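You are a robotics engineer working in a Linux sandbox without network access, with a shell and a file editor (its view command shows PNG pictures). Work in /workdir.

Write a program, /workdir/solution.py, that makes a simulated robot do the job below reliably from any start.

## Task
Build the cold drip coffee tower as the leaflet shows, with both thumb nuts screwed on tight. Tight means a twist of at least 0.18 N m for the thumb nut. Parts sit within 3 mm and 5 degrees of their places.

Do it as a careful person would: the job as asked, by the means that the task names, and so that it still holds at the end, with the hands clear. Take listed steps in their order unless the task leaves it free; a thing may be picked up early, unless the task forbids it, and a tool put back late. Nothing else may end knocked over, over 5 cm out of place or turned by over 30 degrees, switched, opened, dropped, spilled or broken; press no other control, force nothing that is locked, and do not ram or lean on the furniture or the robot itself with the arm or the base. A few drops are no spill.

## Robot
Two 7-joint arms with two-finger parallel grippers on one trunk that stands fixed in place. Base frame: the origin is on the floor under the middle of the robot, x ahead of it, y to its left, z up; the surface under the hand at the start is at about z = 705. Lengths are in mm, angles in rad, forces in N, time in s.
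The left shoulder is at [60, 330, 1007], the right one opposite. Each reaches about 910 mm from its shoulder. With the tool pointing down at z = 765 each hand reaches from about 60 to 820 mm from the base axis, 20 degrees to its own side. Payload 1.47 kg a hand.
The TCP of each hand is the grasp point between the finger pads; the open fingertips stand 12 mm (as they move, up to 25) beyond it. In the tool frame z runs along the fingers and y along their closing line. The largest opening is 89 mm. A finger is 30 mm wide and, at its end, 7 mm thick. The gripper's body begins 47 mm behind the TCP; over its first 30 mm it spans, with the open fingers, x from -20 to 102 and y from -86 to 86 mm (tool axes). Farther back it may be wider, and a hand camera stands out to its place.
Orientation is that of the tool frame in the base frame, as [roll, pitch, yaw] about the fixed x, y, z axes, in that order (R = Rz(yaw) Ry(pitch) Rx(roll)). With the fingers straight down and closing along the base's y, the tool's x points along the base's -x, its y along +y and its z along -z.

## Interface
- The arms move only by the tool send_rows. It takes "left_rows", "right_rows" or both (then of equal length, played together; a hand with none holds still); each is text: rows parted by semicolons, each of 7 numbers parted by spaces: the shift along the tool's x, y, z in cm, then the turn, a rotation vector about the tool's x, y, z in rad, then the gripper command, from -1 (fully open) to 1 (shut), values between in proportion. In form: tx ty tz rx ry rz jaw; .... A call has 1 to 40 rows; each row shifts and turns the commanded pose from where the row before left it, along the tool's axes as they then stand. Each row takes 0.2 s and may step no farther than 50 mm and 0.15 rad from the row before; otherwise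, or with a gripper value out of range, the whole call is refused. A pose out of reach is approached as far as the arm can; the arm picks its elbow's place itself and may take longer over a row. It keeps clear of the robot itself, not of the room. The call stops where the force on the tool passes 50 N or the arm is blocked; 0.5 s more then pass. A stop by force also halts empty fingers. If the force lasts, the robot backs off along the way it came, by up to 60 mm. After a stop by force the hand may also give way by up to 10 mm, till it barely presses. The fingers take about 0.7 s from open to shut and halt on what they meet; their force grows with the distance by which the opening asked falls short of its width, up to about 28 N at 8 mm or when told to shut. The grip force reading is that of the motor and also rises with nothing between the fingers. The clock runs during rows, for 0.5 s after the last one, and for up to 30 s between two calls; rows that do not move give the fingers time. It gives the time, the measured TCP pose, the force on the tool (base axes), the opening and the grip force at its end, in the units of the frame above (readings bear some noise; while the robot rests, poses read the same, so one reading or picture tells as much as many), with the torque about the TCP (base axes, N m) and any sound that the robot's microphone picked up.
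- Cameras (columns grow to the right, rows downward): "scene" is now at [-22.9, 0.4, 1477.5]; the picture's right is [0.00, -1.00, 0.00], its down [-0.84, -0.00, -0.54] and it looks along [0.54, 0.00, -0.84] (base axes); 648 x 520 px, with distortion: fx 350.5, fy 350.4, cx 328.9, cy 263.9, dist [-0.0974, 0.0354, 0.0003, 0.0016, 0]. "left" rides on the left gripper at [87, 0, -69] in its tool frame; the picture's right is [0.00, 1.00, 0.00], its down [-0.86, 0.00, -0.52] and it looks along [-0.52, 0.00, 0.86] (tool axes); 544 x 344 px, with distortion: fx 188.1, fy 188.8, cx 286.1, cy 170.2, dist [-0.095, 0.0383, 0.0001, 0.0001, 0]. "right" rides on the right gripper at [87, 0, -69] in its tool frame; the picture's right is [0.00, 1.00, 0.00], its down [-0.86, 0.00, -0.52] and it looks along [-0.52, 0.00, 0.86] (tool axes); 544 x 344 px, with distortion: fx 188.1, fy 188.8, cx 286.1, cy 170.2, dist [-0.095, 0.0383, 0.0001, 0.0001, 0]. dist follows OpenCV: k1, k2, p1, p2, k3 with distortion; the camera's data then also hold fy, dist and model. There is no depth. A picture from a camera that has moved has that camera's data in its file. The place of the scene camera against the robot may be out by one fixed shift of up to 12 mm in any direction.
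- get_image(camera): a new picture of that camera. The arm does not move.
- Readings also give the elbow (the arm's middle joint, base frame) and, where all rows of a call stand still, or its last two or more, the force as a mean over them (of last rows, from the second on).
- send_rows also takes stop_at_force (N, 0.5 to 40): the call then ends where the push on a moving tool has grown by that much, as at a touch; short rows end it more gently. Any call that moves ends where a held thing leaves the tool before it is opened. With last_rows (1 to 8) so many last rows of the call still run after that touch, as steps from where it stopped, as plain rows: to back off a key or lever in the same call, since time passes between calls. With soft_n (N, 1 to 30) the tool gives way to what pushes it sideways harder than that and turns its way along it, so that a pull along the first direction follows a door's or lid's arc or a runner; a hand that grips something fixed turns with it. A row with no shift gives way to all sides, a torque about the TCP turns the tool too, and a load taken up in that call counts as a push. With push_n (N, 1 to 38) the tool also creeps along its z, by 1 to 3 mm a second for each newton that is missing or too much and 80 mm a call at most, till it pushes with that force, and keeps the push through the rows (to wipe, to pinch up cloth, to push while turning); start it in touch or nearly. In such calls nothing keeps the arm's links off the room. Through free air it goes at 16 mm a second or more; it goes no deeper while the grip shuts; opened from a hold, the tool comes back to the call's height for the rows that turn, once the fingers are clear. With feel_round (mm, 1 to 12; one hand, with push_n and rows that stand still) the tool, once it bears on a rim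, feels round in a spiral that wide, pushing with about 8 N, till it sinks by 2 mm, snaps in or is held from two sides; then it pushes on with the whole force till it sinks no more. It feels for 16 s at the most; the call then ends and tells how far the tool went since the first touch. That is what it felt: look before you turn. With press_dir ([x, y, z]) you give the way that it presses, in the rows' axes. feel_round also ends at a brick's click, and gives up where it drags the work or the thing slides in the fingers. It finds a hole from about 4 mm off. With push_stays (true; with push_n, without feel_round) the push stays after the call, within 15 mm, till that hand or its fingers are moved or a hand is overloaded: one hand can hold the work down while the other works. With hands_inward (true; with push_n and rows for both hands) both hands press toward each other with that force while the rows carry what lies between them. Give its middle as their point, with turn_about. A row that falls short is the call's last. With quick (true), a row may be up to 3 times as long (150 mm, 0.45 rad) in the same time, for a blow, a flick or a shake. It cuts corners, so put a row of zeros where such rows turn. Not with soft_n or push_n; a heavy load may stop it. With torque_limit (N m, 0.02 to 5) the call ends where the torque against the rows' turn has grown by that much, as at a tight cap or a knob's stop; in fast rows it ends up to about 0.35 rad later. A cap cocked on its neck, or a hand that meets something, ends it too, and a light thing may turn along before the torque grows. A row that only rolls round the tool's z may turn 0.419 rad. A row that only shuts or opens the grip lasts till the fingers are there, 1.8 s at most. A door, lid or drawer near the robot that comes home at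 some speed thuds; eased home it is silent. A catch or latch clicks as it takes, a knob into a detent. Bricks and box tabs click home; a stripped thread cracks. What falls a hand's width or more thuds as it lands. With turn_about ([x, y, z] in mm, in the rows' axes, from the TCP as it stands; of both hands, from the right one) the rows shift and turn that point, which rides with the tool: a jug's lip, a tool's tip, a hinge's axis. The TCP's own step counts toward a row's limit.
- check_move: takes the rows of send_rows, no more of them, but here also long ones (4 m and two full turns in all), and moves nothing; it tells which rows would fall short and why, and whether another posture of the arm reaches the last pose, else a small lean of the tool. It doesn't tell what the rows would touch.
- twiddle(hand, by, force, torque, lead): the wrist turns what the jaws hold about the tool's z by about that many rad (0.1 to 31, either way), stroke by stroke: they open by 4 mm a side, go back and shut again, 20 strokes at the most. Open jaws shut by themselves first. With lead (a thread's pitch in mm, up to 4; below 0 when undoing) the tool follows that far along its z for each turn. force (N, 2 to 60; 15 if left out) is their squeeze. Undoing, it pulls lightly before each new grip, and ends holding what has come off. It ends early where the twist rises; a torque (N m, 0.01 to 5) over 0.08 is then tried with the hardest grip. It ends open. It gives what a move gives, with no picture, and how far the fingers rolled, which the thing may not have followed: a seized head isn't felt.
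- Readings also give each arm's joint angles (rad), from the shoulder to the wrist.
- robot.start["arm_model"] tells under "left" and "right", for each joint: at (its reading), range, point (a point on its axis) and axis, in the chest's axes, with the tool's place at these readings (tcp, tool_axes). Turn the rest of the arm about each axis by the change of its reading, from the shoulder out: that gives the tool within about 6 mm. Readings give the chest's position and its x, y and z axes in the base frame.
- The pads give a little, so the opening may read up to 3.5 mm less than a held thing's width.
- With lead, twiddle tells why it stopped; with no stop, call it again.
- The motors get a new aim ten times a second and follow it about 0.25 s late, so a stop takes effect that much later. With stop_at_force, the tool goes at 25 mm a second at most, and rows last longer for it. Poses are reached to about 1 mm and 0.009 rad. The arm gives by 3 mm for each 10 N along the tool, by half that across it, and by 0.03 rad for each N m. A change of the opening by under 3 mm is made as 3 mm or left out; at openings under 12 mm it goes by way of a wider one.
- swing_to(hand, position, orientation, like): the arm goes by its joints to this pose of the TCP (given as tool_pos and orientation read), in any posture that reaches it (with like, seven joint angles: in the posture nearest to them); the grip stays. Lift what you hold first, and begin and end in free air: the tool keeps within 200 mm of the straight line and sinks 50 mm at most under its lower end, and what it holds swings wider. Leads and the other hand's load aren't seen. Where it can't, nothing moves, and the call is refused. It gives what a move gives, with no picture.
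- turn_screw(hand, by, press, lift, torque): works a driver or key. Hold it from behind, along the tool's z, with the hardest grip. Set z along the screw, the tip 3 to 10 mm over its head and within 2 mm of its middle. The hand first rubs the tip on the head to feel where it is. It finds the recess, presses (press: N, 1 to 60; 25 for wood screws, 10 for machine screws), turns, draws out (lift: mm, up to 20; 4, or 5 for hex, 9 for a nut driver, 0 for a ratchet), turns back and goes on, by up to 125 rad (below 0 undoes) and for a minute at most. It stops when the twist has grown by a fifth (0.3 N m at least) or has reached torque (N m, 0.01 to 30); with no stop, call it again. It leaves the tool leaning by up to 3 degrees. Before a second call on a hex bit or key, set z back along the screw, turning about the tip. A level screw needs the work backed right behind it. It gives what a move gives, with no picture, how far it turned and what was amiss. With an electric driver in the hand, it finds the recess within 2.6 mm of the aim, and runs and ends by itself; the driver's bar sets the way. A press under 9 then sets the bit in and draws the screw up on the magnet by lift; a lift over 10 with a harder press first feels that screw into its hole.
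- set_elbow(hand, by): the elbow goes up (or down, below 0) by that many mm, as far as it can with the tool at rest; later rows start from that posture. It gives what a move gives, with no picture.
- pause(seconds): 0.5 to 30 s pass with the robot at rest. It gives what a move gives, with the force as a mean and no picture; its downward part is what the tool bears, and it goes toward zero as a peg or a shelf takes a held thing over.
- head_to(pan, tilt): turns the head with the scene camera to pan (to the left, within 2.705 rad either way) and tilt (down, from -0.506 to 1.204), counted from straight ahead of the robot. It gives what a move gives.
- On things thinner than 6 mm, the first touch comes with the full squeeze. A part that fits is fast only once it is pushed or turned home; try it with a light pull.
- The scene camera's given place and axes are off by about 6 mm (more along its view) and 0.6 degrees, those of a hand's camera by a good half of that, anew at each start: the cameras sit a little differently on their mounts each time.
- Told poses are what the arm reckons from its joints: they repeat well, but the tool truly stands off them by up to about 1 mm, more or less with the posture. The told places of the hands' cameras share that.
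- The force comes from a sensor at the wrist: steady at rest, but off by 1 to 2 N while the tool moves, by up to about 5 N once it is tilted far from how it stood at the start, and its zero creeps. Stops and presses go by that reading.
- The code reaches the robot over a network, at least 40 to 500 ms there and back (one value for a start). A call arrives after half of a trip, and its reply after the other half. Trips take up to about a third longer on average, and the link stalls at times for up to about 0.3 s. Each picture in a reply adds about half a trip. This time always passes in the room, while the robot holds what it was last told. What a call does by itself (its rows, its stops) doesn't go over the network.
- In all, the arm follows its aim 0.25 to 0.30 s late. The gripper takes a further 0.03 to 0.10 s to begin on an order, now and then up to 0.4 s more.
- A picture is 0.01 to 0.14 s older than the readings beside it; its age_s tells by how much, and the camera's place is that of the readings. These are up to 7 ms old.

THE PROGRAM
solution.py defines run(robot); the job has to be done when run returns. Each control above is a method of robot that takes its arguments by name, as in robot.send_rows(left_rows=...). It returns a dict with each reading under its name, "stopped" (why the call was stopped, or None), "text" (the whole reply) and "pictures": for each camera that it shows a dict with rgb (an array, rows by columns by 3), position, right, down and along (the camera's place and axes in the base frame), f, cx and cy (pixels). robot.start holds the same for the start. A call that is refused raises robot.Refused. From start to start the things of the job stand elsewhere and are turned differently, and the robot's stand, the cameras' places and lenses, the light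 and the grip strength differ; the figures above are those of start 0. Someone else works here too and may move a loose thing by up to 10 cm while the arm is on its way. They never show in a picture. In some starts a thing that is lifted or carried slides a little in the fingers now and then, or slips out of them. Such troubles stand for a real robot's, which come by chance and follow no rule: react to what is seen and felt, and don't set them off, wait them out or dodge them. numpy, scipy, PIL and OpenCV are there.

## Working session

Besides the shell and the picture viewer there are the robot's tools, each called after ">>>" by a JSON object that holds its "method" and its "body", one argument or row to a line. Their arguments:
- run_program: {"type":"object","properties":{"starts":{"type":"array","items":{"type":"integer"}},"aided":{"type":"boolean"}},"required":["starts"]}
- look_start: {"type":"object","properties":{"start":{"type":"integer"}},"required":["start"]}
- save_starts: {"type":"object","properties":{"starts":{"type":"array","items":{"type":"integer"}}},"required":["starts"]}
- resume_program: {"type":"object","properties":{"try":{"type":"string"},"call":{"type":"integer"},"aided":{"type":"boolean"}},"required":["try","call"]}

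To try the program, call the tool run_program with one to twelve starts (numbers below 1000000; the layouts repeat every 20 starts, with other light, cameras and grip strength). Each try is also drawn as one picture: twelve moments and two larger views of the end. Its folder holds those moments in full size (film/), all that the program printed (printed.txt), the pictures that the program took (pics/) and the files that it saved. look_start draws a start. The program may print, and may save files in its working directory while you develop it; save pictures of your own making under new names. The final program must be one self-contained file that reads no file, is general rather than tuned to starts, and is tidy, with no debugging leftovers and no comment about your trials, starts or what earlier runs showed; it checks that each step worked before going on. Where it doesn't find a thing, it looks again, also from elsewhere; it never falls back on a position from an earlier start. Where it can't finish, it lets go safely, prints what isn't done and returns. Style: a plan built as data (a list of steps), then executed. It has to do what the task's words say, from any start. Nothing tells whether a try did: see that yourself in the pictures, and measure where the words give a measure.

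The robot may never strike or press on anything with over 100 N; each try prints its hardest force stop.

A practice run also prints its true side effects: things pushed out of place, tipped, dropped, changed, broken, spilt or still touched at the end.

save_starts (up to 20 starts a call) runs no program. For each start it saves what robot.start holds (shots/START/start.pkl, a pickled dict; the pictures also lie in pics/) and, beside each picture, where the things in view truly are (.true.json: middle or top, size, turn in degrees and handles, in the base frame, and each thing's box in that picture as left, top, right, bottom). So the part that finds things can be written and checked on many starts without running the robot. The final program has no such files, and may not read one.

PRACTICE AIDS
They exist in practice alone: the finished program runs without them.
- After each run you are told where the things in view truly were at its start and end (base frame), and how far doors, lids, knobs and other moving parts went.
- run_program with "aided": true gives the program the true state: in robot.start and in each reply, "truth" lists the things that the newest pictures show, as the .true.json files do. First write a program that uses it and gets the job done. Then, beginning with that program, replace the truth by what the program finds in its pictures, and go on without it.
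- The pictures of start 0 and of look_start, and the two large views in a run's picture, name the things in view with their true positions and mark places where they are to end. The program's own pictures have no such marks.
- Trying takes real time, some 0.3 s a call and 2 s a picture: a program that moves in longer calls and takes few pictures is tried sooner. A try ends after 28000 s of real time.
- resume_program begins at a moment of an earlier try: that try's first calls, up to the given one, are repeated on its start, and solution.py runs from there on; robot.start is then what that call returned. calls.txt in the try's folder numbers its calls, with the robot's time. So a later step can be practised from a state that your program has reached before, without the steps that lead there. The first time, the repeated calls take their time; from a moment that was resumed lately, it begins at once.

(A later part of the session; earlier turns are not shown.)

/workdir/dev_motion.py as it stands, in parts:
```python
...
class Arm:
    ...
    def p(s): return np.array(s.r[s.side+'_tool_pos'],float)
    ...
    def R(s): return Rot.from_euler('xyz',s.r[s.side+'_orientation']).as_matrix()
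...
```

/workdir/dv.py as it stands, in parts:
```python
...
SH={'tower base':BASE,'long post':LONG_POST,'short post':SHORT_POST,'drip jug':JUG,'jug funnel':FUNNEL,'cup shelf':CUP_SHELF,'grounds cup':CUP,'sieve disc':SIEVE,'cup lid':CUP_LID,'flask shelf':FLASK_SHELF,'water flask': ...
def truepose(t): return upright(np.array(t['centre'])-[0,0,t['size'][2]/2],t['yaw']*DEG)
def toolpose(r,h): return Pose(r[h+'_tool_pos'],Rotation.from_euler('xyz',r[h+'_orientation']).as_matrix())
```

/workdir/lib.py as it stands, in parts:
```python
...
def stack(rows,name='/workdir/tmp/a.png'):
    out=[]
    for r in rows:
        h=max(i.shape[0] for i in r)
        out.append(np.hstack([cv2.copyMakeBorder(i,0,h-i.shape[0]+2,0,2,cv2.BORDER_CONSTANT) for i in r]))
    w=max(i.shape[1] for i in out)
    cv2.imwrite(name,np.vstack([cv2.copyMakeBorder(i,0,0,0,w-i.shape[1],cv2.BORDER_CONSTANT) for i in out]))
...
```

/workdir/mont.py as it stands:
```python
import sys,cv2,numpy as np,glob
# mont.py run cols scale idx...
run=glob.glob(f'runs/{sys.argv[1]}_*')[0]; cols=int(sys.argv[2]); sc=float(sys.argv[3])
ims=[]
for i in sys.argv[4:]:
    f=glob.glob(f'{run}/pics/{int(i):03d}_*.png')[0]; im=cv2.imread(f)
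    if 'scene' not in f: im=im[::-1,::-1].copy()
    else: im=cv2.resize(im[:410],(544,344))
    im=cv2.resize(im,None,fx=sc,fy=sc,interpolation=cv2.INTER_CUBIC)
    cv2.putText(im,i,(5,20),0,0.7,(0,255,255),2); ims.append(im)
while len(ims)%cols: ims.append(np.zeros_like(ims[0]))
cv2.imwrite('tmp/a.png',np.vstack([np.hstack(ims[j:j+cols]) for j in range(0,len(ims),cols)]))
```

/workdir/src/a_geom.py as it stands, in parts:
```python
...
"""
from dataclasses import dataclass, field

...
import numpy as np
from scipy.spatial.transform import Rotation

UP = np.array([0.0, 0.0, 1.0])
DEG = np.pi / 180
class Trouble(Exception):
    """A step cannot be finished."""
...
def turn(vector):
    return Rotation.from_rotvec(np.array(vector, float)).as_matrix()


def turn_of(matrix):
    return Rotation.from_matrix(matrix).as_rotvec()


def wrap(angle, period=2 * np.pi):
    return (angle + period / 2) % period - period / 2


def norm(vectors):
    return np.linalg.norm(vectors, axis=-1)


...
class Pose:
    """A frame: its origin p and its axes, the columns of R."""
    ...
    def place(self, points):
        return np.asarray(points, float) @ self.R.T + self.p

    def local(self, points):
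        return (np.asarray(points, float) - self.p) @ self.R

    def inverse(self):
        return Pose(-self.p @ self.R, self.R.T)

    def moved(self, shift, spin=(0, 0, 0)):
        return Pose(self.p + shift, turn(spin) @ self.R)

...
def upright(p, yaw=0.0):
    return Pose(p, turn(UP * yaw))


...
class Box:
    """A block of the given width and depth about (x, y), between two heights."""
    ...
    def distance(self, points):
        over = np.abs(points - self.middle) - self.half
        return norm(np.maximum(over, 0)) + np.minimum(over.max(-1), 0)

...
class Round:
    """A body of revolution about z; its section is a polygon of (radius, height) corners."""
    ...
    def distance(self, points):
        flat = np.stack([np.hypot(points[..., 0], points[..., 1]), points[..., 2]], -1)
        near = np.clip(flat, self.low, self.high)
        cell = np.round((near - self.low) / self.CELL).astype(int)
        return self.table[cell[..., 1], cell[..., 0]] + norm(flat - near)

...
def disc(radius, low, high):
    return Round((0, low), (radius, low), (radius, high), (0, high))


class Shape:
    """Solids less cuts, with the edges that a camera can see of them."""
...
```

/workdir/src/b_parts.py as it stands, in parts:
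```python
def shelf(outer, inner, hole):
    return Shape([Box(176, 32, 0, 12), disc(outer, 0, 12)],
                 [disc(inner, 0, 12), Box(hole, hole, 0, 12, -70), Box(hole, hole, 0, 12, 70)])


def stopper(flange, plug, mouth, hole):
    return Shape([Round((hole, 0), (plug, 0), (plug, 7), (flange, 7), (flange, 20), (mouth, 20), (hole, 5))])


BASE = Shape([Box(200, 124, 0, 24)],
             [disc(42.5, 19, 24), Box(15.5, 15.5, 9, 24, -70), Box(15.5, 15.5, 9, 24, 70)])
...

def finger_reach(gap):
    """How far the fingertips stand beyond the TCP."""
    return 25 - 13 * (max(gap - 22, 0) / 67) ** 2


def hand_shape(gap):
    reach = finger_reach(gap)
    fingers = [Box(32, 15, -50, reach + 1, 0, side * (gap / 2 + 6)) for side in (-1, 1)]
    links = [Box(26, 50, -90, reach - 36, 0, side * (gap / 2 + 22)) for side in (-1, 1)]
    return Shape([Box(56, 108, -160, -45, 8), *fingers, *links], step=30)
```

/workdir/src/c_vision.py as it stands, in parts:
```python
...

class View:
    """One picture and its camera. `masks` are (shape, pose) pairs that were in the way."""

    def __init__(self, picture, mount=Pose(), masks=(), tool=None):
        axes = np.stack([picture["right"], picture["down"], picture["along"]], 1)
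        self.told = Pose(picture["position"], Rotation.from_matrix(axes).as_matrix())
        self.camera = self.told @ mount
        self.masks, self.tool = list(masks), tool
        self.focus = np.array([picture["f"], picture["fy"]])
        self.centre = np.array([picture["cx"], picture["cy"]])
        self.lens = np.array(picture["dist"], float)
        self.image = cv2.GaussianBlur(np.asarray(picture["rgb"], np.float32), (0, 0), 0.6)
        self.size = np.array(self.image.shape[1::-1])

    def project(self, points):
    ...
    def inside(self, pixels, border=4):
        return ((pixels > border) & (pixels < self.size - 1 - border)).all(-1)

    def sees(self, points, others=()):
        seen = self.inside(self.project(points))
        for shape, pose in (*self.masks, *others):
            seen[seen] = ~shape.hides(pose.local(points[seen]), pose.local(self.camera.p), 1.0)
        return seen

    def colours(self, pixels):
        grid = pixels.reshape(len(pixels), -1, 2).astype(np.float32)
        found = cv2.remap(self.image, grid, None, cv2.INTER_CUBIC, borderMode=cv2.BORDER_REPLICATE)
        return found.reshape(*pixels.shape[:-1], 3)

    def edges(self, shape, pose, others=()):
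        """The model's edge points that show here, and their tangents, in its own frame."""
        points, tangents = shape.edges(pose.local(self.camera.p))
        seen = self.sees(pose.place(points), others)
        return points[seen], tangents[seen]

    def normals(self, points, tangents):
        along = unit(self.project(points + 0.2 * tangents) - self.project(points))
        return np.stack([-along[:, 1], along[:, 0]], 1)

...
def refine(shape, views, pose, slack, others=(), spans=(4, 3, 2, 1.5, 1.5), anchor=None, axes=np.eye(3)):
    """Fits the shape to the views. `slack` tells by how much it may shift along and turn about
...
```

```bash
cd /workdir; tail -22 runs/005_start0/solution.py; ls runs/004_start0/pics | head -60 | tr '\n' ' '; cut -c1-200 runs/007_start0/printed.txt | head -40
```

```text
    # small moves
    T=tool_frame(0); p=np.array([440,-60,900.])
    for i in range(4): R.go(p,T)
    for d in ([0.3,0,0],[0.3,0,0],[0,0.3,0],[0,-0.3,0],[-0.6,0,0],[0,0,-10],[0,0,-10],[0,0,20]):
        p=p+d; R.go(p,T)
    B=np.array([462,-40,729.])
    def view(A,at,az,pitch,dist,tag='base'):
        T=tool_frame(D(az),D(pitch)); d=np.array([-0.35,0,0.937])
        A.go(at-T@(d*dist+[87,0,-69]),T); A.pic(tag)
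    for a in [(0,0,190),(0,20,260),(0,35,190),(60,20,230),(110,0,240),(50,0,230),(0,0,300),(-50,0,280),(-90,0,240),(-90,0,190),(0,0,240)]: view(R,B,*a)
    R.go([400,-330,1080],tool_frame(0))
    for a in [(0,0,300),(0,0,190),(0,20,260),(0,35,190),(-60,20,230),(-110,0,240),(-50,0,230),(0,0,300),(50,0,280),(90,0,240),(90,0,190),(0,0,240)]: view(L,B,*a)
    # look at the left gripper with the right camera
    L.go([450,100,1000],tool_frame(D(-90)))
    T=tool_frame(D(90),D(90)); 
    R.go([450,-300,1000],tool_frame(D(90),D(45)))
    T=tool_frame(D(90),D(115))
    R.go([450,-200,1000],T)
    for g in (89,60,40,24,12,0): L.grip(g); R.pic('grip',L)
    L.grip(89); L.go([450,50,1000],tool_frame(D(0))); R.pic('grip',L); L.grip(24); R.pic('grip',L)
    L.go([450,50,930],tool_frame(D(0))); R.pic('grip',L)
    pickle.dump((L.log,R.log),open('log.pkl','wb'))
000_left.json 000_left.png 000_right.json 000_right.png 000_scene.json 000_scene.png 002_left.json 002_left.png 004_left.json 004_left.png 007_left.json 007_left.png 009_left.json 009_left.png 011_left.json 011_left.png 014_left.json 014_left.png 016_left.json 016_left.png 018_left.json 018_left.png 021_left.json 021_left.png 023_left.json 023_left.png 025_left.json 025_left.png 028_left.json 028_left.png 030_left.json 030_left.png 032_left.json 032_left.png 035_left.json 035_left.png 037_left.json 037_left.png 039_left.json 039_left.png 042_right.json 042_right.png 044_right.json 044_right.png 046_right.json 046_right.png 049_right.json 049_right.png 051_right.json 051_right.png 053_right.json 053_right.png 056_right.json 056_right.png 058_right.json 058_right.png 060_right.json 060_right.png 063_right.json 063_right.png ik [-0.   -0.47  0.    2.16 -0.    1.45 -0.  ]
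swing left [ 400.   330.2 1080.4] err [0.  0.2 0.4] [ 2. -4.  4.] q [ 0.   -0.47  0.    2.16 -0.    1.44  0.  ] F [0.1, 0.1, 0.1] gap 88.9 0.0 t 3.7
ik [ 0.   -0.47  0.    2.16  0.    1.45  0.  ]
swing right [ 399.7 -329.6 1080.1] err [-0.3  0.4  0.1] [ 2. -0. -5.] q [ 0.   -0.47  0.    2.16  0.    1.45  0.  ] F [0.0, -0.3, -0.2] gap 88.9 0.0 t 7.3
go right [ 399.6 -200.7 1000.1] err [-0.4 -0.7  0.1] [ 0. -0.  4.] q [ 1.26 -0.94 -1.53  2.58  0.72  1.05 -2.16] F [-0.1, -0.8, 0.1] gap 88.9 0.1 t 11.4
grip 75 left [ 400.   330.1 1080.4]  q [ 0.   -0.47  0.    2.16 -0.    1.44  0.  ] F [0.0, 0.1, 0.2] gap 74.9 0.1 t 12.8
go left [ 329.9  142.2 1049.7] err [-0.1  0.2 -0.3] [-5.  2. -4.] q [-0.2  -0.65  0.59  2.27  0.35  1.45  1.82] F [0.1, 0.2, 0.4] gap 74.9 0.1 t 16.3
go left [329.4 142.3 900.5] err [-0.6  0.3  0.5] [ 4.  2. -3.] q [-0.18 -0.54  0.77  2.61  0.44  0.99  1.82] F [0.1, 0.3, 0.1] gap 74.9 0.1 t 18.2
go left [331.1 141.9 762.3] err [ 1.1 -0.1  0.3] [ 2. -2.  5.] q [-0.5   0.03  1.1   2.75 -0.07  0.38  2.24] F [-0.1, 0.0, 0.0] gap 74.9 0.1 t 20.3
go left [329.7 142.4 741.3] err [-0.3  0.4 -0.7] [ 2. -2. -4.] q [-0.38  0.17  0.9   2.74 -0.43  0.32  2.49] F [-0.3, -0.1, 0.2] gap 74.9 0.1 t 22.4
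grip 0 left [329.5 142.4 741.6]  q [-0.38  0.17  0.9   2.74 -0.43  0.32  2.49] F [-0.3, 0.2, 0.2] gap 54.0 27.3 t 24.5
go left [330.3 141.5 782.5] err [ 0.3 -0.5  0.5] [ 0.  6. -2.] q [-0.52 -0.15  1.19  2.74  0.31  0.48  1.95] F [-0.1, -0.1, -0.3] gap 54.0 28.0 t 26.7
go left [ 328.7  142.8 1049.7] err [-1.3  0.8 -0.3] [-3. -1.  5.] q [-0.25 -0.68  0.62  2.27  0.38  1.46  1.79] F [-0.1, 0.0, -0.2] gap 54.0 28.0 t 29.0
go left [ 399.9   30.7 1050.9] err [-0.1  0.7  0.9] [-0. -2. -4.] q [-0.44 -0.2   1.06  1.9   0.18  1.34  2.14] F [-0.2, 0.0, -0.1] gap 54.0 28.0 t 30.7
go right [ 400.1  -19.3 1024. ] err [ 0.1  0.3 -0.4] [ 0. -1.  1.] q [ 1.92 -1.38 -1.63  2.55  1.22  0.61 -2.7 ] F [-0.1, -0.7, 0.1] gap 88.9 0.1 t 32.9
go right [400.1 -14.2 993.4] err [ 0.1 -0.4 -0.2] [ 2. -1.  0.] q [ 2.09 -1.74 -1.94  2.37  1.02  0.95 -2.9 ] F [-0.2, -0.7, -0.1] gap 88.9 0.0 t 35.0
go right [ 400.  -200.1 1000.4] err [ 0.  -0.1  0.4] [ 0. -0. -3.] q [ 1.26 -0.89 -1.52  2.58  0.77  1.07 -2.19] F [-0.3, -0.7, -0.1] gap 88.9 0.0 t 37.5
go left [ 329.5  141.6 1048.9] err [-0.5 -0.4 -1.1] [-0. -2. -4.] q [-0.27 -0.69  0.64  2.26  0.39  1.46  1.78] F [-0.2, 0.0, 0.0] gap 54.0 27.9 t 39.1
go left [329.8 142.  772.5] err [-0.2  0.   0.5] [-2. -2.  3.] q [-0.61 -0.09  1.26  2.75  0.21  0.42  2.03] F [-0.2, -0.2, -0.2] gap 54.0 27.9 t 41.6
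go left [330.3 141.8 741.5] err [ 0.3 -0.2 -0.5] [-2. -4.  5.] q [-0.49  0.2   0.99  2.73 -0.52  0.34  2.56] F [0.2, 0.2, 1.7] gap 54.0 28.4 t 44.9
grip 75 left [330.4 141.7 741.5]  q [-0.5   0.21  0.99  2.73 -0.52  0.35  2.55] F [-0.3, 0.0, 0.1] gap 74.5 0.0 t 46.5
go left [329.6 142.1 771.8] err [-0.4  0.1 -0.2] [ 3. -4. -4.] q [-0.76 -0.15  1.44  2.75  0.34  0.44  1.94] F [-0.1, 0.1, 0.1] gap 74.5 0.1 t 48.4
go left [ 330.4  142.5 1049.4] err [ 0.4  0.5 -0.6] [ 3. -4. -4.] q [-0.31 -0.71  0.66  2.26  0.41  1.48  1.75] F [-0.1, 0.1, 0.0] gap 74.5 0.1 t 50.9
grip 75 left [ 330.4  142.5 1049.3]  q [-0.31 -0.7   0.67  2.26  0.41  1.48  1.75] F [-0.1, 0.2, 0.0] gap 74.5 0.0 t 52.1
go left [ 319.   236.9 1050.1] err [-1.  -0.1  0.1] [-4.  6.  5.] q [-0.32 -0.8   0.44  2.39  0.32  1.52  1.56] F [-0.1, 0.0, 0.2] gap 74.5 0.0 t 53.8
go left [320.9 237.2 900.6] err [0.9 0.2 0.6] [-0.  0.  2.] q [-0.29 -0.74  0.62  2.76  0.46  1.06  1.53] F [-0.2, 0.3, 0.2] gap 74.5 0.0 t 55.7
go left [320.5 237.2 761.9] err [ 0.5  0.2 -0.1] [ 2. -2.  0.] q [-0.45 -0.2   0.91  2.92  0.44  0.38  1.61] F [-0.3, 0.1, 0.2] gap 74.5 0.1 t 57.7
go left [320.1 237.  741.9] err [ 0.1  0.  -0.1] [ 2. -2.  0.] q [-0.59 -0.06  1.    2.93  0.22  0.25  1.77] F [-0.3, -0.1, 0.0] gap 74.5 0.0 t 59.6
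grip 0 left [320.2 236.9 742.1]  q [-0.59 -0.07  1.    2.93  0.21  0.25  1.77] F [-3.2, 0.7, 7.3] gap 54.7 27.6 t 61.5
go left [320.  236.7 781.6] err [ 0.  -0.3 -0.4] [ 1. -2.  0.] q [-0.4  -0.33  0.88  2.91  0.54  0.51  1.55] F [-0.2, 0.0, -0.1] gap 54.7 27.3 t 63.5
go left [ 319.9  238.5 1050. ] err [-0.1  1.5  0. ] [-4. -1. -2.] q [-0.36 -0.82  0.46  2.39  0.34  1.52  1.52] F [-0.3, 0.0, -0.1] gap 54.7 28.0 t 65.8
go left [ 400.3   29.7 1049.3] err [ 0.3 -0.3 -0.7] [ 2.  7. -2.] q [-0.6  -0.26  1.19  1.89  0.25  1.36  2.09] F [-0.2, 0.3, -0.1] gap 54.7 28.0 t 67.8
go right [ 399.5  -19.3 1024.3] err [-0.5  0.3 -0.1] [-6.  4.  2.] q [ 1.93 -1.3  -1.64  2.54  1.27  0.67 -2.72] F [-0.1, -0.8, 0.0] gap 88.9 0.1 t 70.1
go right [399.8 -13.2 993.2] err [-0.2  0.6 -0.4] [4. 1. 0.] q [ 2.12 -1.68 -1.95  2.36  1.08  1.01 -2.93] F [0.2, -0.9, -0.3] gap 88.9 0.0 t 72.2
go right [ 400.4 -200.5 1000.5] err [ 0.4 -0.5  0.5] [-2. -3.  4.] q [ 1.26 -0.85 -1.53  2.57  0.8   1.1  -2.22] F [-0.2, -0.7, 0.3] gap 88.9 0.0 t 74.7
go left [ 319.6  237.2 1049.8] err [-0.4  0.2 -0.2] [ 0.  1. -2.] q [-0.34 -0.82  0.46  2.39  0.33  1.52  1.53] F [-0.1, -0.2, -0.2] gap 54.7 27.7 t 76.8
go left [321.5 236.3 771.6] err [ 1.5 -0.7 -0.4] [ 0.  1. -2.] q [-0.44 -0.26  0.92  2.91  0.5   0.44  1.57] F [-0.1, 0.1, -0.1] gap 54.7 27.8 t 79.2
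go left [320.9 237.2 742.2] err [0.9 0.2 0.2] [-2. -4.  3.] q [-0.63 -0.07  1.04  2.93  0.24  0.25  1.75] F [-0.1, 0.1, -0.1] gap 54.7 27.6 t 82.3
grip 75 left [320.9 237.3 742.2]  q [-0.63 -0.07  1.04  2.93  0.24  0.25  1.75] F [-0.2, 0.1, 0.1] gap 74.5 0.1 t 84.0
go left [319.6 236.8 771.2] err [-0.4 -0.2 -0.8] [-2. -4.  3.] q [-0.47 -0.28  0.96  2.92  0.55  0.45  1.54] F [-0.3, 0.1, 0.1] gap 74.5 0.1 t 85.7
```

```bash
cd /workdir; python3 - <<'E'
s=open('src/b_parts.py').read()
i=s.index('BASE = Shape'); j=s.index('def finger_reach')
new='''@dataclass(eq=False)
class Kind:
    """What is known of a sort of part. Its origin is the middle of its underside."""
    shape: Shape
    tone: tuple             # mean and spread of red/green, blue/green and lightness, against the base's grey
    spread: tuple
    grip: tuple = ()        # width, the height that the pads take, how far the fingertips reach past it
    pitches: tuple = (30, 40, 20)       # leans of the hand to choose from, degrees
    period: float = 0.0     # the turn that leaves it the same; 0 if it is round


BASE = Kind(Shape([Box(200, 124, 0, 24)],
                  [disc(42.5, 19, 24), Box(15.5, 15.5, 9, 24, -70), Box(15.5, 15.5, 9, 24, 70)]),
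            (0, 0, 0), (.08, .08, .35), period=np.pi)
LONG_POST = Kind(Shape([Box(24, 24, 14, 139), Box(14, 14, 0, 165)]),
                 (.35, -.29, -.35), (.1, .08, .3), (24, 122, 14), (0, 15, 25), np.pi / 2)
SHORT_POST = Kind(Shape([Box(24, 24, 0, 85), disc(3, 85, 107)]),
                  (.31, -.29, -.55), (.1, .08, .3), (24, 66, 14), (0, 15, 25), np.pi / 2)
CUP_SHELF = Kind(shelf(39, 27.5, 15.5), (.28, -.2, 0), (.09, .06, .35), (78, 12, 10), (0,), np.pi)
FLASK_SHELF = Kind(shelf(36, 24.5, 10), (.12, -.23, .72), (.05, .06, .25), (72, 12, 10), (0,), np.pi)
NUT = Kind(Shape([Round((0, 0), (13, 0), (13, 16.5), (11.5, 18), (0, 18))], step=2),
           (.2, -.71, .15), (.12, .2, .6), (26, 18, 12), (0,))
JUG = Kind(Shape([Round((0, 0), (41, 0), (41, 44), (26, 62), (26, 80), (23, 80), (23, 60), (0, 60))]),
           (-.08, 0, .6), (.06, .04, .45), (52, 79, 9))
FLASK = Kind(Shape([Round((0, 0), (23.5, 0), (23.5, 20), (41, 36), (41, 68), (26, 86), (26, 104), (23, 104),
                          (23, 84), (0, 84))]),
             (-.08, 0, .6), (.06, .04, .45), (52, 103, 9))
CUP = Kind(Shape([Round((0, 0), (26.5, 0), (26.5, 28), (31, 28), (31, 32), (26.5, 32), (26.5, 64), (24.5, 64),
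                        (24.5, 3), (0, 3))]),
           (-.04, -.08, -.4), (.1, .07, .45), (53, 55, 12))
FUNNEL = Kind(stopper(27, 22, 20, 2.5), (-.01, -.01, -.55), (.06, .05, .3), (54, 20, 9))
CUP_LID = Kind(stopper(27.5, 23.5, 17.5, 2.5), (.02, -.04, .9), (.05, .04, .25), (55, 20, 9))
FLASK_LID = Kind(stopper(27, 22, 11, 11), (.68, -.2, 0), (.14, .08, .4), (54, 20, 9))
SIEVE = Kind(Shape([Round((0, 0), (22.5, 0), (22.5, 3), (2, 3), (2, 34), (7, 34), (7, 50), (0, 50))], step=2),
             (-.02, -.03, 0), (.07, .05, .5), (14, 50, 8), (0, 8))
NEEDLE = Kind(Shape([Round((0, 0), (3, 4), (3, 114), (7, 114), (7, 132), (0, 132))], step=2),
              (.15, -.55, 0), (.14, .3, .5), (14, 126, 10))


'''
open('src/b_parts.py','w').write(s[:i]+new+s[j:])

s=open('src/c_vision.py').read()
s=s.replace('''class View:
    """One picture and its camera. `masks` are (shape, pose) pairs that were in the way."""

    def __init__(self, picture, mount=Pose(), masks=(), tool=None):
''','''def tones(colours):
    red, green, blue = np.moveaxis(np.log(np.maximum(colours, 0) + 10), -1, 0)
    return np.stack([red - green, blue - green, green], -1)


class View:
    """One picture and its camera. `masks` are (shape, pose) pairs that were in the way."""

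    def __init__(self, picture, mount=Pose(), grey=(85, 85, 85)):
''').replace('''        self.masks, self.tool = list(masks), tool
''','''        self.masks, self.grey = [], np.array(grey, float)
''').replace('''    def edges(self, shape, pose, others=()):''','''    def likeness(self, kind, pixels):
        """How well the colours at these pixels suit the kind, from 0 to 1."""
        off = (tones(self.colours(pixels)) - tones(self.grey) - kind.tone) / kind.spread
        return 1 / (1 + (off ** 2).sum(-1) / 4) ** 2

    def edges(self, shape, pose, others=()):''')
open('src/c_vision.py','w').write(s)
E
cat > src/e_arm.py <<'E'


# ---------------------------------------------------------------- arms

CAMERA = Pose([86.7, 0, -68.8], turn([-0.4258, -0.425, 1.5285]))       # a hand's camera in its tool frame
WIDEST = 89.0


def tool_axes(heading, pitch=0.0):
    """Fingers down, the camera toward the heading, and the fingers leaning that way by the pitch."""
    return turn(UP * heading) @ turn([0, -pitch, 0]) @ np.diag([1.0, -1.0, -1.0])


def line(start, goal, count):
    """Poses from start to goal. The hand turns by way of its middle position, never round the back."""
    middle = tool_axes(0)
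    first, last = turn_of(start.R @ middle.T), turn_of(goal.R @ middle.T)
    return [Pose(start.p + share * (goal.p - start.p), turn(first + share * (last - first)) @ middle)
            for share in np.linspace(0, 1, count + 1)]


class Arm:
    def __init__(self, robot, side):
        self.robot, self.side, self.reply = robot, side, robot.start
        self.model = {key: np.array(value, float) for key, value in robot.start["arm_model"][side].items()}
        self.chest = Pose(robot.start["chest position"], np.transpose(robot.start["chest axes"]))
        self.shoulder = self.chest.place(self.model["point"][0])
        self.outward = np.sign(self.shoulder[1])
        self.mount, self.grey = Pose(), (85, 85, 85)        # the camera's true seat and its view of the base's grey
        self.bias = np.zeros(3)                             # the tool's place by its camera, less its reading
        self.opening = WIDEST

    def read(self, name):
        return np.array(self.reply[f"{self.side}_{name}"], float)

    @property
    def pose(self):
        return Pose(self.read("tool_pos") + self.bias, Rotation.from_euler("xyz", self.read("orientation")).as_matrix())

    @property
    def gap(self):
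        return float(self.read("finger_gap"))

    @property
    def force(self):
        return self.read("wrist_force")

    def forward(self, angles):
        """The tool's pose, and each joint's axis and point."""
        frame, axes, points = self.chest, [], []
        for axis, point, angle in zip(self.model["axis"], self.model["point"], angles - self.model["at"]):
            axes.append(frame.R @ axis)
            points.append(frame.place(point))
            spin = turn(axis * angle)
            frame = frame @ Pose(point - spin @ point, spin)
        return frame @ Pose(self.model["tcp"], self.model["tool_axes"].T), np.array(axes), np.array(points)

    def posture(self, pose):
        """Joint angles for the pose with the elbow up, or None where the arm does not reach it with ease."""
        way = pose.p - self.shoulder
        angles = np.array([np.arctan2(way[1], way[0]) * self.model["axis"][0][2], 0.2, 0, 1.8, 0, 1.2, 0])
        for _ in range(40):
            tool, axes, points = self.forward(angles)
            miss = np.r_[pose.p - tool.p, 300 * turn_of(pose.R @ tool.R.T)]
            if norm(miss) < 0.3:
                low, high = self.model["range"].T
                easy = (angles > low + 0.15).all() and (angles < high - 0.15).all()
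                return angles if easy and norm(points[4] - self.shoulder) < 635 and angles[5] > 0.15 else None
            slopes = np.vstack([np.cross(axes, tool.p - points).T, 300 * axes.T])
            slopes[:, 2] = 0
            change = slopes.T @ np.linalg.solve(slopes @ slopes.T + 100 * np.eye(6), miss)
            angles = angles + change / max(1, np.abs(change).max() / 0.3)
        return None

    def send(self, rows, **options):
        jaw = 1 - 2 * self.opening / WIDEST
        text = ";".join(" ".join(f"{value:.5f}" for value in (*row, jaw)) for row in rows)
        self.reply = self.robot.send_rows(**{f"{self.side}_rows": text}, **options)
        return self.reply["stopped"]

    def move(self, goal, step=45.0, **options):
        """Goes straight to the goal in rows of `step` mm. Tells why it stopped short, if it did."""
        start = self.pose
        ends = line(start, goal, 8)
        angle = sum(norm(turn_of(a.R.T @ b.R)) for a, b in zip(ends, ends[1:]))
        poses = line(start, goal, int(max(norm(goal.p - start.p) / step, angle / 0.13)) + 1)
        rows = [np.r_[a.local(b.p) / 10, turn_of(a.R.T @ b.R)] for a, b in zip(poses, poses[1:])]
        rows.append(np.zeros(6))
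        for first in range(0, len(rows), 40):
            stopped = self.send(rows[first:first + 40], **options)
            if stopped:
                return stopped
        return None

    def shift(self, by, step=45.0, **options):
        return self.move(self.pose.moved(by), step, **options)

    def open_to(self, opening):
        self.opening = float(np.clip(opening, 0, WIDEST))
        self.send([np.zeros(6)] * 2)

    def swing(self, goal):
        self.reply = self.robot.swing_to(hand=self.side, position=goal.p.tolist(), like=self.posture(goal).tolist(),
                                         orientation=Rotation.from_matrix(goal.R).as_euler("xyz").tolist())

    @property
    def home(self):
        return Pose([400, self.outward * 380, 1080], tool_axes(0, 15 * DEG))

    def look(self):
        view = View(self.robot.get_image(camera=self.side)["pictures"][self.side], self.mount, self.grey)
        self.bias = (view.told @ CAMERA.inverse()).p - self.read("tool_pos")
        view.masks.append((hand_shape(round(self.gap)), self.pose))
        return view
E
sed -i 's/^def hand_shape(gap):/@cache\ndef hand_shape(gap):/' src/b_parts.py
sed -i 's/^from dataclasses import dataclass, field/from dataclasses import dataclass, field\nfrom functools import cache/' src/a_geom.py
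cat > src/d_search.py <<'E'


WIDE = (7, 5, 4, 3, 2, 1.5, 1.5)        # spans for a fit that begins some way off


def blobs(kind, views, middle, half, count):
    """The upright poses about `middle` at which the views show the kind's colour in the kind's outline."""
    shape, cell = kind.shape, 3.0
    xs, ys = (middle[i] + np.arange(-half[i] - shape.reach, half[i] + shape.reach, cell) for i in (0, 1))
    heights = np.array([0.04, 0.5, 0.92]) * shape.height
    layers = []
    for height in heights:
        grid = np.stack(np.broadcast_arrays(xs[:, None], ys, middle[2] + height), -1)
        total, seen = 0.0, 0.5
        for view in views:
            pixels = view.project(grid)
            total, seen = total + view.likeness(kind, pixels) * view.inside(pixels), seen + view.inside(pixels)
        layers.append((total / seen).astype(np.float32))
    near = np.arange(-(side := int(shape.reach / cell) + 3), side + 1) * cell
    yaws = np.arange(0, kind.period, 7.5 * DEG) if kind.period else [0.0]
    scores = np.zeros((len(yaws), len(xs), len(ys)))
    for score, yaw in zip(scores, yaws):
        for layer, height in zip(layers, heights):
            gap = shape.distance(upright((0, 0, 0), yaw).local(np.stack(np.broadcast_arrays(near[:, None], near, height), -1)))
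            inner, outer = gap < 0.5, (gap > 3) & (gap < 9)
            score += cv2.filter2D(layer, -1, inner / inner.sum() - 0.6 * outer / outer.sum(), borderType=cv2.BORDER_CONSTANT)
    best = scores.max(0) - 9 * ((abs(xs - middle[0]) > half[0])[:, None] | (abs(ys - middle[1]) > half[1]))
    for _ in range(count):
        i, j = np.unravel_index(best.argmax(), best.shape)
        if best[i, j] < 0:
            return
        yield upright((xs[i], ys[j], middle[2]), yaws[scores[:, i, j].argmax()])
        best[np.hypot(xs[:, None] - xs[i], ys - ys[j]) < 15] = -9


def colour_fit(kind, views, pose, others=()):
    points = pose.place(kind.shape.core)
    found = [view.likeness(kind, view.project(points))[view.sees(points, others)] for view in views]
    return float(np.concatenate(found).sum() / (sum(map(len, found)) + 1))


def calibrate(sightings, base):
    """Finds the base's pose and the cameras' seats that suit all pictures of the base best.
    `sightings` holds a list of Matches for each camera."""
    def unpack(x):
        return upright(base.p + x[:3], base.yaw + x[3] / 100), [Pose(m[:3], turn(m[3:] / 100)) for m in x[4:].reshape(-1, 6)]

    def misses(x):
        pose, mounts = unpack(x)
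        found = [x[4:] / 30]
        for mount, matches in zip(mounts, sightings):
            for m in matches:
                m.view.camera = m.view.told @ mount
                top = (m.points[:, 2] > BASE.shape.height - 0.1) & (m.clear > 0.3)
                found.append(((m.view.project(pose.place(m.points[top])) - m.pixels[top]) * m.normals[top]).sum(1))
        return np.concatenate(found)

    result = least_squares(misses, np.zeros(4 + 6 * len(sightings)), loss="soft_l1", f_scale=0.3)
    return *unpack(result.x), float(np.mean(np.abs(misses(result.x)) < 1))
E
sed -i 's/^from scipy.spatial.transform import Rotation/from scipy.optimize import least_squares\nfrom scipy.spatial.transform import Rotation/' src/a_geom.py
python3 - <<'E'
s=open('/workdir/dv.py').read()
s=s.replace("def truepose","KIND=dict(SH); SH={k:v.shape for k,v in KIND.items()}\ndef truepose")
open('/workdir/dv.py','w').write(s)
E
cat > tmp/t7.py <<'E'
import sys; sys.path.insert(0,'/workdir')
from dv import *
for n in range(20):
    s=pickle.load(open(f'shots/{n}/start.pkl','rb')); T=json.load(open(f'shots/{n}/pics/000_scene.true.json'))['things']
    b=truepose([t for t in T if t['name']=='tower base'][0]); v=View(s['pictures']['scene']); t0=time.time()
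    out=[]
    for P in blobs(BASE,[v],[500,0,705],[220,320],4):
        f=refine(BASE.shape,[v],P,[10,10,3,.01,.01,.1],spans=(4,3,2,1.5,1.5)); out.append((round(f.score*colour_fit(BASE,[v],f.pose),2),round(f.score,2),np.round(f.pose.p-b.p).tolist(),round(wrap(f.pose.yaw-b.yaw,np.pi)/DEG)))
    print(n,round(time.time()-t0,1),out)
E
python3 tmp/t7.py
```

```text
0 0.4 [(0.61, 0.69, [3.0, 4.0, 9.0], 0), (0.24, 0.33, [-8.0, 4.0, 6.0], 0), (0.25, 0.3, [17.0, 4.0, 7.0], 0), (0.27, 0.37, [7.0, 19.0, 3.0], 0)]
1 0.4 [(0.51, 0.71, [8.0, -13.0, 7.0], 0), (0.23, 0.32, [23.0, -14.0, 5.0], 0), (0.24, 0.38, [10.0, -31.0, 4.0], 0), (0.2, 0.35, [-5.0, -13.0, 4.0], 0)]
2 0.4 [(0.54, 0.66, [21.0, 18.0, 7.0], 0), (0.25, 0.31, [35.0, 15.0, 6.0], 0), (0.52, 0.64, [20.0, 18.0, 8.0], 0), (0.54, 0.66, [21.0, 18.0, 7.0], 0)]
3 0.4 [(0.36, 0.67, [-0.0, 3.0, 8.0], -1), (0.17, 0.32, [16.0, 4.0, 3.0], 0), (0.14, 0.32, [-12.0, -1.0, 2.0], -1), (0.15, 0.34, [5.0, -18.0, 4.0], -1)]
4 0.4 [(0.19, 0.63, [3.0, -8.0, 15.0], -1), (0.07, 0.3, [-9.0, -8.0, 9.0], -1), (0.09, 0.3, [18.0, -8.0, 13.0], -1), (0.1, 0.37, [8.0, 5.0, 7.0], -1)]
5 0.4 [(0.48, 0.67, [6.0, -7.0, 6.0], 0), (0.48, 0.67, [6.0, -7.0, 6.0], 0), (0.24, 0.4, [9.0, 8.0, 2.0], 0), (0.26, 0.39, [19.0, -7.0, 5.0], 1)]
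6 0.4 [(0.64, 0.74, [-12.0, -7.0, 9.0], 0), (0.18, 0.23, [-19.0, -8.0, 4.0], 7), (0.27, 0.32, [1.0, -8.0, 9.0], -1), (0.27, 0.37, [-8.0, 8.0, 5.0], -1)]
7 0.4 [(0.42, 0.72, [-9.0, 8.0, 12.0], 0), (0.18, 0.31, [7.0, 6.0, 8.0], 0), (0.2, 0.35, [-10.0, 8.0, 5.0], 3), (0.18, 0.37, [-1.0, 29.0, 3.0], 0)]
8 0.4 [(0.31, 0.73, [3.0, 5.0, -3.0], 0), (0.15, 0.39, [14.0, 5.0, -1.0], -1), (0.26, 0.61, [1.0, 5.0, -2.0], 0), (0.16, 0.41, [230.0, 390.0, 2.0], 7)]
9 0.4 [(0.46, 0.68, [1.0, -6.0, -0.0], 0), (0.22, 0.33, [18.0, -7.0, -3.0], 0), (0.45, 0.68, [1.0, -6.0, -0.0], 0), (0.18, 0.31, [-1.0, -21.0, 3.0], 0)]
10 0.4 [(0.47, 0.65, [-5.0, -9.0, 5.0], 0), (0.47, 0.65, [-6.0, -9.0, 5.0], 0), (0.2, 0.3, [10.0, -6.0, 3.0], 0), (0.2, 0.33, [2.0, -29.0, 1.0], 0)]
11 0.4 [(0.28, 0.58, [-14.0, 4.0, 2.0], 0), (0.14, 0.31, [3.0, 4.0, 1.0], -1), (0.11, 0.29, [-28.0, 3.0, -0.0], -1), (0.13, 0.32, [-13.0, 19.0, 0.0], -1)]
12 0.4 [(0.42, 0.73, [-6.0, -4.0, 4.0], 0), (0.2, 0.36, [9.0, -2.0, 2.0], 0), (0.18, 0.38, [-19.0, -5.0, 5.0], 0), (0.18, 0.36, [-0.0, -25.0, 1.0], 0)]
13 0.4 [(0.49, 0.7, [4.0, -14.0, 5.0], 0), (0.24, 0.37, [21.0, -13.0, 5.0], -1), (0.49, 0.7, [4.0, -14.0, 5.0], 0), (0.25, 0.43, [6.0, 1.0, 1.0], 0)]
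14 0.4 [(0.58, 0.7, [12.0, 9.0, 9.0], 0), (0.31, 0.38, [22.0, 8.0, 1.0], -3), (0.19, 0.3, [-1.0, 9.0, 3.0], -1), (0.27, 0.39, [15.0, 25.0, 5.0], -1)]
15 0.4 [(0.58, 0.68, [14.0, 6.0, 6.0], -1), (0.28, 0.35, [33.0, 3.0, 1.0], -1), (0.58, 0.68, [14.0, 6.0, 7.0], -1), (0.58, 0.68, [13.0, 6.0, 7.0], -1)]
16 0.4 [(0.4, 0.65, [4.0, 3.0, 2.0], 0), (0.4, 0.65, [3.0, 3.0, 2.0], 0), (0.18, 0.31, [17.0, 3.0, 1.0], 0), (0.17, 0.35, [2.0, 24.0, 2.0], 0)]
17 0.4 [(0.13, 0.27, [-258.0, -271.0, -1.0], -3), (0.11, 0.25, [-257.0, -258.0, -3.0], -3), (0.26, 0.69, [-3.0, 2.0, -1.0], -1), (0.1, 0.23, [-257.0, -222.0, -2.0], -3)]
18 0.4 [(0.61, 0.72, [-5.0, 5.0, 6.0], 0), (0.25, 0.31, [9.0, 5.0, 4.0], 0), (0.24, 0.34, [-15.0, 4.0, 4.0], 0), (0.28, 0.4, [-4.0, 20.0, 3.0], 0)]
19 0.4 [(0.39, 0.75, [2.0, 19.0, 12.0], 1), (0.18, 0.35, [18.0, 17.0, 8.0], 1), (0.16, 0.38, [-10.0, 21.0, 8.0], 1), (0.2, 0.42, [4.0, 1.0, 4.0], 1)]
```

```bash
cd /workdir; python3 - <<'E'
s=open('src/d_search.py').read()
s=s.replace("ys - ys[j]) < 15] = -9","ys - ys[j]) < max(15, shape.reach / 3)] = -9")
s=s.replace('''def calibrate(sightings''','''def candidates(kind, views, middle, half, others=(), count=4, lift=3.0):
    """Fits of the kind to its likeliest blobs, the best first. Their scores take in the colour."""
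    fits = []
    for pose in blobs(kind, views, middle, half, count):
        fit = refine(kind.shape, views, pose, [8, 8, lift, .01, .01, .15], others, WIDE)
        fit.score *= np.sqrt(colour_fit(kind, views, fit.pose, others))
        fits.append(fit)
    return sorted(fits, key=lambda fit: -fit.score)


def calibrate(sightings''')
open('src/d_search.py','w').write(s)
E
cat > src/f_bench.py <<'E'


# ---------------------------------------------------------------- the bench

TABLE = 705.0       # about; the base tells it exactly
# Views of the base for calibration: heading, pitch (degrees), and the TCP from the base's foot (ahead, outward, up).
BASE_VIEWS = [(0, 30, (-50, 30, 250)), (0, 0, (-70, 100, 200)), (-80, 0, (-30, 30, 200)), (0, 0, (-60, 0, 300)),
              (0, 10, (-10, -70, 200)), (80, 0, (-20, 10, 210)), (0, 35, (-30, 0, 140))]
# Views of the parts on either side, likewise.
SIDE_VIEWS = [(0, 30, (-60, 210, 235)), (0, 30, (-80, 400, 245)), (0, 15, (-170, 300, 235))]


class Bench:
    def __init__(self, robot):
        self.robot = robot
        self.arms = [Arm(robot, "left"), Arm(robot, "right")]

    def scene_view(self):
        return View(self.robot.get_image(camera="scene")["pictures"]["scene"])

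    def spot_base(self):
        for head in (None, (0.0, 1.0), (0.3, 0.85), (-0.3, 0.85)):
            if head:
                self.robot.head_to(pan=head[0], tilt=head[1])
            fits = candidates(BASE, [self.scene_view()], (500, 0, TABLE), (230, 320), count=6)
            if fits and fits[0].score > 0.28:
                return fits[0].pose
        raise Trouble("the tower base is not to be seen")

    def views_from(self, arm, stations, origin):
        views = []
        for heading, pitch, (ahead, outward, up) in stations:
            place = origin + [ahead, outward * arm.outward, up]
            place[0] = max(place[0], 300)
            arm.move(Pose(place, tool_axes(heading * DEG, pitch * DEG)))
            views.append(arm.look())
        return views
E
cat > build.py <<'E'
import glob,sys
parts=sorted(glob.glob('/workdir/src/[a-z]_*.py'))
text=''.join(open(f).read() for f in parts)
for extra in sys.argv[1:]: text+='\n\n'+open('/workdir/dev/'+extra+'.py').read()
compile(text,'solution.py','exec')
open('/workdir/solution.py','w').write(text); print(len(text.splitlines()),'lines')
E
mkdir -p dev; cat > dev/survey.py <<'E'
import pickle
def run(robot):
    b=Bench(robot); log={'truth':robot.start.get('truth')}
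    look=Arm.look
    def logged(self):
        v=look(self); log.setdefault(self.side,[]).append(dict(pic=self.lastpic,pose=(self.pose.p,self.pose.R),gap=self.gap,reply={k:v for k,v in self.reply.items() if k not in('pictures','truth')})); return v
    Arm.look=logged
    gi=robot.get_image
    class R:
        def __getattr__(s,k): return getattr(robot,k)
        def get_image(s,camera):
            r=gi(camera=camera); Arm.lastpic=r['pictures'][camera]; return r
    for a in b.arms: a.robot=R(); a.swing(a.home)
    b.robot=R()
    base=b.spot_base(); log['scene']=Arm.lastpic; log['base']=(base.p,base.R)
    o=np.r_[base.p[:2],TABLE]
    for a in b.arms:
        b.views_from(a,BASE_VIEWS,o); a.shift(UP*100); b.views_from(a,SIDE_VIEWS,o); a.move(a.home)
        for x in log[a.side]: print(a.side,np.round(x['pose'][0]-o),np.round(x['reply'][a.side+'_joint angles'],1),x['reply']['stopped'])
    pickle.dump(log,open('log.pkl','wb'))
E
python3 build.py survey
```

```text
646 lines
```

>>> {"method": "run_program", "body": {
  "starts": [15],
  "aided": true
}}

```text
start 15: the program ran to its end; ended at 68 s after 47 calls; force stops 0; side effects: none; picture: runs/008_start15/film.png
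truly, at the start (base frame, mm): tower base middle [573.0, 15.0, 717.0], turned -102.0 degrees; long post middle [655.0, -178.0, 792.0], turned -83.0 degrees; short post middle [672.0, -317.0, 762.0], turned -83.0 degrees; long post middle [664.0, -248.0, 792.0], turned -83.0 degrees; short post middle [680.0, -387.0, 762.0], turned -83.0 degrees; drip jug middle [632.0, 196.0, 749.0], turned -93.0 degrees; jug funnel middle [449.0, 212.0, 719.0], turned -93.0 degrees; cup shelf middle [453.0, -270.0, 723.0], turned -48.0 degrees; grounds cup middle [641.0, 297.0, 741.0], turned -93.0 degrees; sieve disc middle [547.0, 352.0, 734.0], turned -93.0 degrees; cup lid middle [454.0, 307.0, 719.0], turned -93.0 degrees; flask shelf middle [584.0, -252.0, 723.0], turned -83.0 degrees; water flask middle [643.0, 399.0, 761.0], turned -93.0 degrees; valve needle middle [544.0, 253.0, 775.0], turned -93.0 degrees; flask lid middle [459.0, 402.0, 719.0], turned -93.0 degrees; thumb nut middle [515.0, -401.0, 718.0], turned -83.0 degrees
truly, at the end (base frame, mm): tower base middle [573.0, 15.0, 717.0], turned -102.0 degrees; long post middle [655.0, -178.0, 792.0], turned -83.0 degrees; short post middle [672.0, -317.0, 762.0], turned -83.0 degrees; long post middle [664.0, -248.0, 792.0], turned -83.0 degrees; short post middle [680.0, -387.0, 762.0], turned -83.0 degrees; drip jug middle [632.0, 196.0, 749.0], turned -93.0 degrees; jug funnel middle [449.0, 212.0, 719.0], turned -93.0 degrees; cup shelf middle [453.0, -270.0, 723.0], turned -48.0 degrees; grounds cup middle [641.0, 297.0, 741.0], turned -93.0 degrees; sieve disc middle [547.0, 352.0, 734.0], turned -93.0 degrees; cup lid middle [454.0, 307.0, 719.0], turned -93.0 degrees; flask shelf middle [584.0,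 -252.0, 723.0], turned -83.0 degrees; water flask middle [643.0, 399.0, 761.0], turned -93.0 degrees; valve needle middle [544.0, 253.0, 775.0], turned -93.0 degrees; flask lid middle [459.0, 402.0, 719.0], turned -93.0 degrees; thumb nut middle [515.0, -401.0, 718.0], turned -83.0 degrees
left [-51.  31. 249.] [-0.2  0.1  0.8  2.2 -0.7  0.6  1.1] None
left [-69.  99. 201.] [-0.3  0.3  0.8  2.  -0.2  1.   0.6] None
left [-31.  31. 199.] [-0.3  0.6  1.   1.7 -0.6  1.2 -0.5] None
left [-60.  -0. 301.] [-0.1  0.4  0.8  1.6 -0.3  1.3  0.8] None
left [-11. -70. 200.] [ 0.1  0.6  0.7  1.5 -0.6  1.1  1. ] None
left [-20.  10. 210.] [ 0.1  0.5  0.5  1.6 -0.3  1.1  2.1] None
left [-31.  -0. 139.] [ 0.2  0.4  0.4  2.1 -1.3  0.5  1.7] None
left [-59. 211. 235.] [-0.  -0.2  0.2  2.5 -0.2  0.3  0.4] None
left [-80. 400. 245.] [ 0.1 -0.3 -0.3  2.6  0.1  0.3 -0.3] None
left [-169.  300.  235.] [ 0.1 -0.5 -0.   2.7 -0.   0.7  0.1] None
right [-49. -30. 250.] [-0.2  0.2  0.9  2.1 -0.8  0.7  1.2] None
right [ -70. -100.  200.] [-0.4  0.4  0.9  1.9 -0.4  1.   0.8] None
right [-29. -30. 200.] [ 0.1  0.5  0.6  1.6 -0.3  1.1  2.2] None
right [-61.  -0. 300.] [-0.   0.5  0.9  1.4 -0.4  1.4  0.9] None
right [-10.  70. 200.] [ 0.2  0.8  0.8  1.3 -0.7  1.2  1.1] None
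right [-20. -10. 210.] [-0.1  0.8  1.1  1.5 -0.7  1.3 -0.4] None
right [-30.   1. 140.] [ 0.1  0.5  0.6  2.  -1.3  0.6  1.7] None
right [ -60. -209.  235.] [-0.2 -0.2  0.5  2.5 -0.3  0.3  0.6] None
right [ -79. -400.  245.] [-0.  -0.3 -0.1  2.6  0.1  0.3 -0.2] None
right [-170. -299.  236.] [-0.  -0.5  0.2  2.7  0.1  0.7  0.1] None
```

```bash
cd /workdir; ls runs/008_start15/pics/*.png | xargs -n1 basename | tr '\n' ' '; python3 mont.py 008 3 1 $(ls runs/008_start15/pics/*.png | xargs -n1 basename | cut -c1-3 | awk 'NR>4' | sed -n '5p;7,10p;17,20p')
```

```text
000_left.png 000_right.png 000_scene.png 004_scene.png 006_left.png 009_left.png 011_left.png 014_left.png 016_left.png 018_left.png 021_left.png 024_left.png 027_left.png 029_left.png 033_right.png 035_right.png 038_right.png 040_right.png 043_right.png 045_right.png 048_right.png 051_right.png 054_right.png 056_right.png 
```

View /workdir/tmp/a.png

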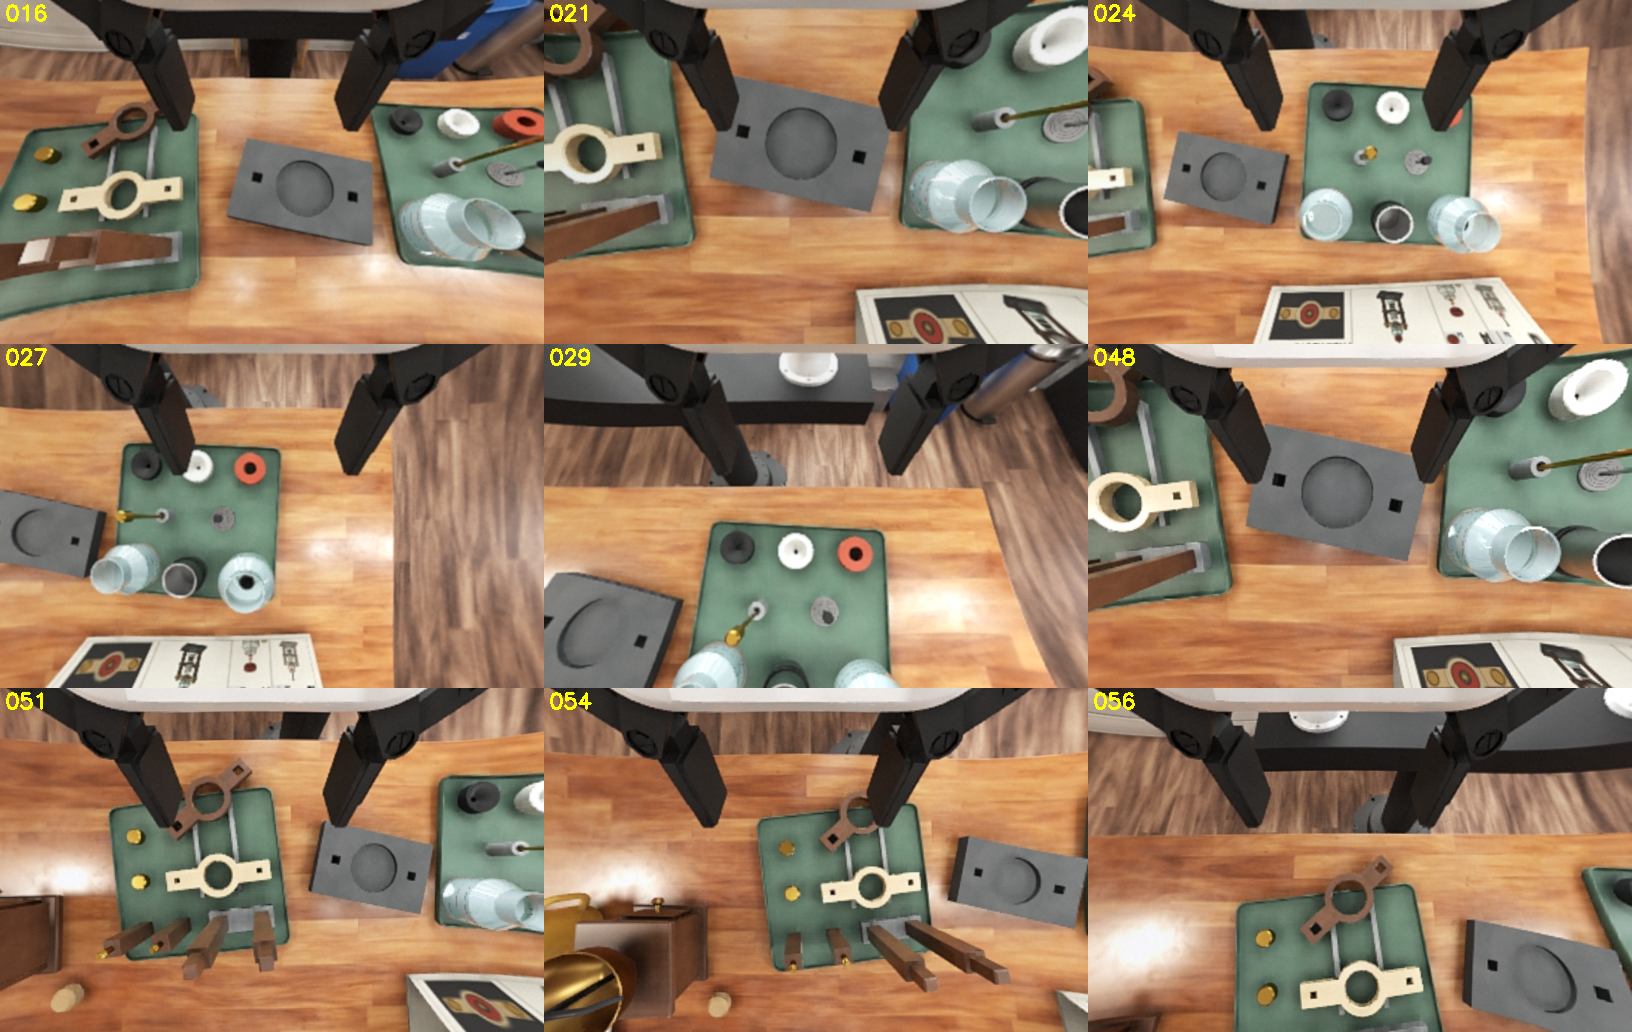

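```bash
cd /workdir; sed -i 's/^SIDE_VIEWS = .*/SIDE_VIEWS = [(0, 25, (-50, 210, 245)), (0, 25, (-70, 400, 255)), (0, 30, (-140, 300, 270))]/' src/f_bench.py
sed -i "s/        for x in log\[a.side\]: print.*/        print(a.side,[x['reply']['stopped'] for x in log[a.side] if x['reply']['stopped']],min(x['reply'][a.side+'_joint angles'][5] for x in log[a.side]))/" dev/survey.py; python3 build.py survey
```

```text
646 lines
```

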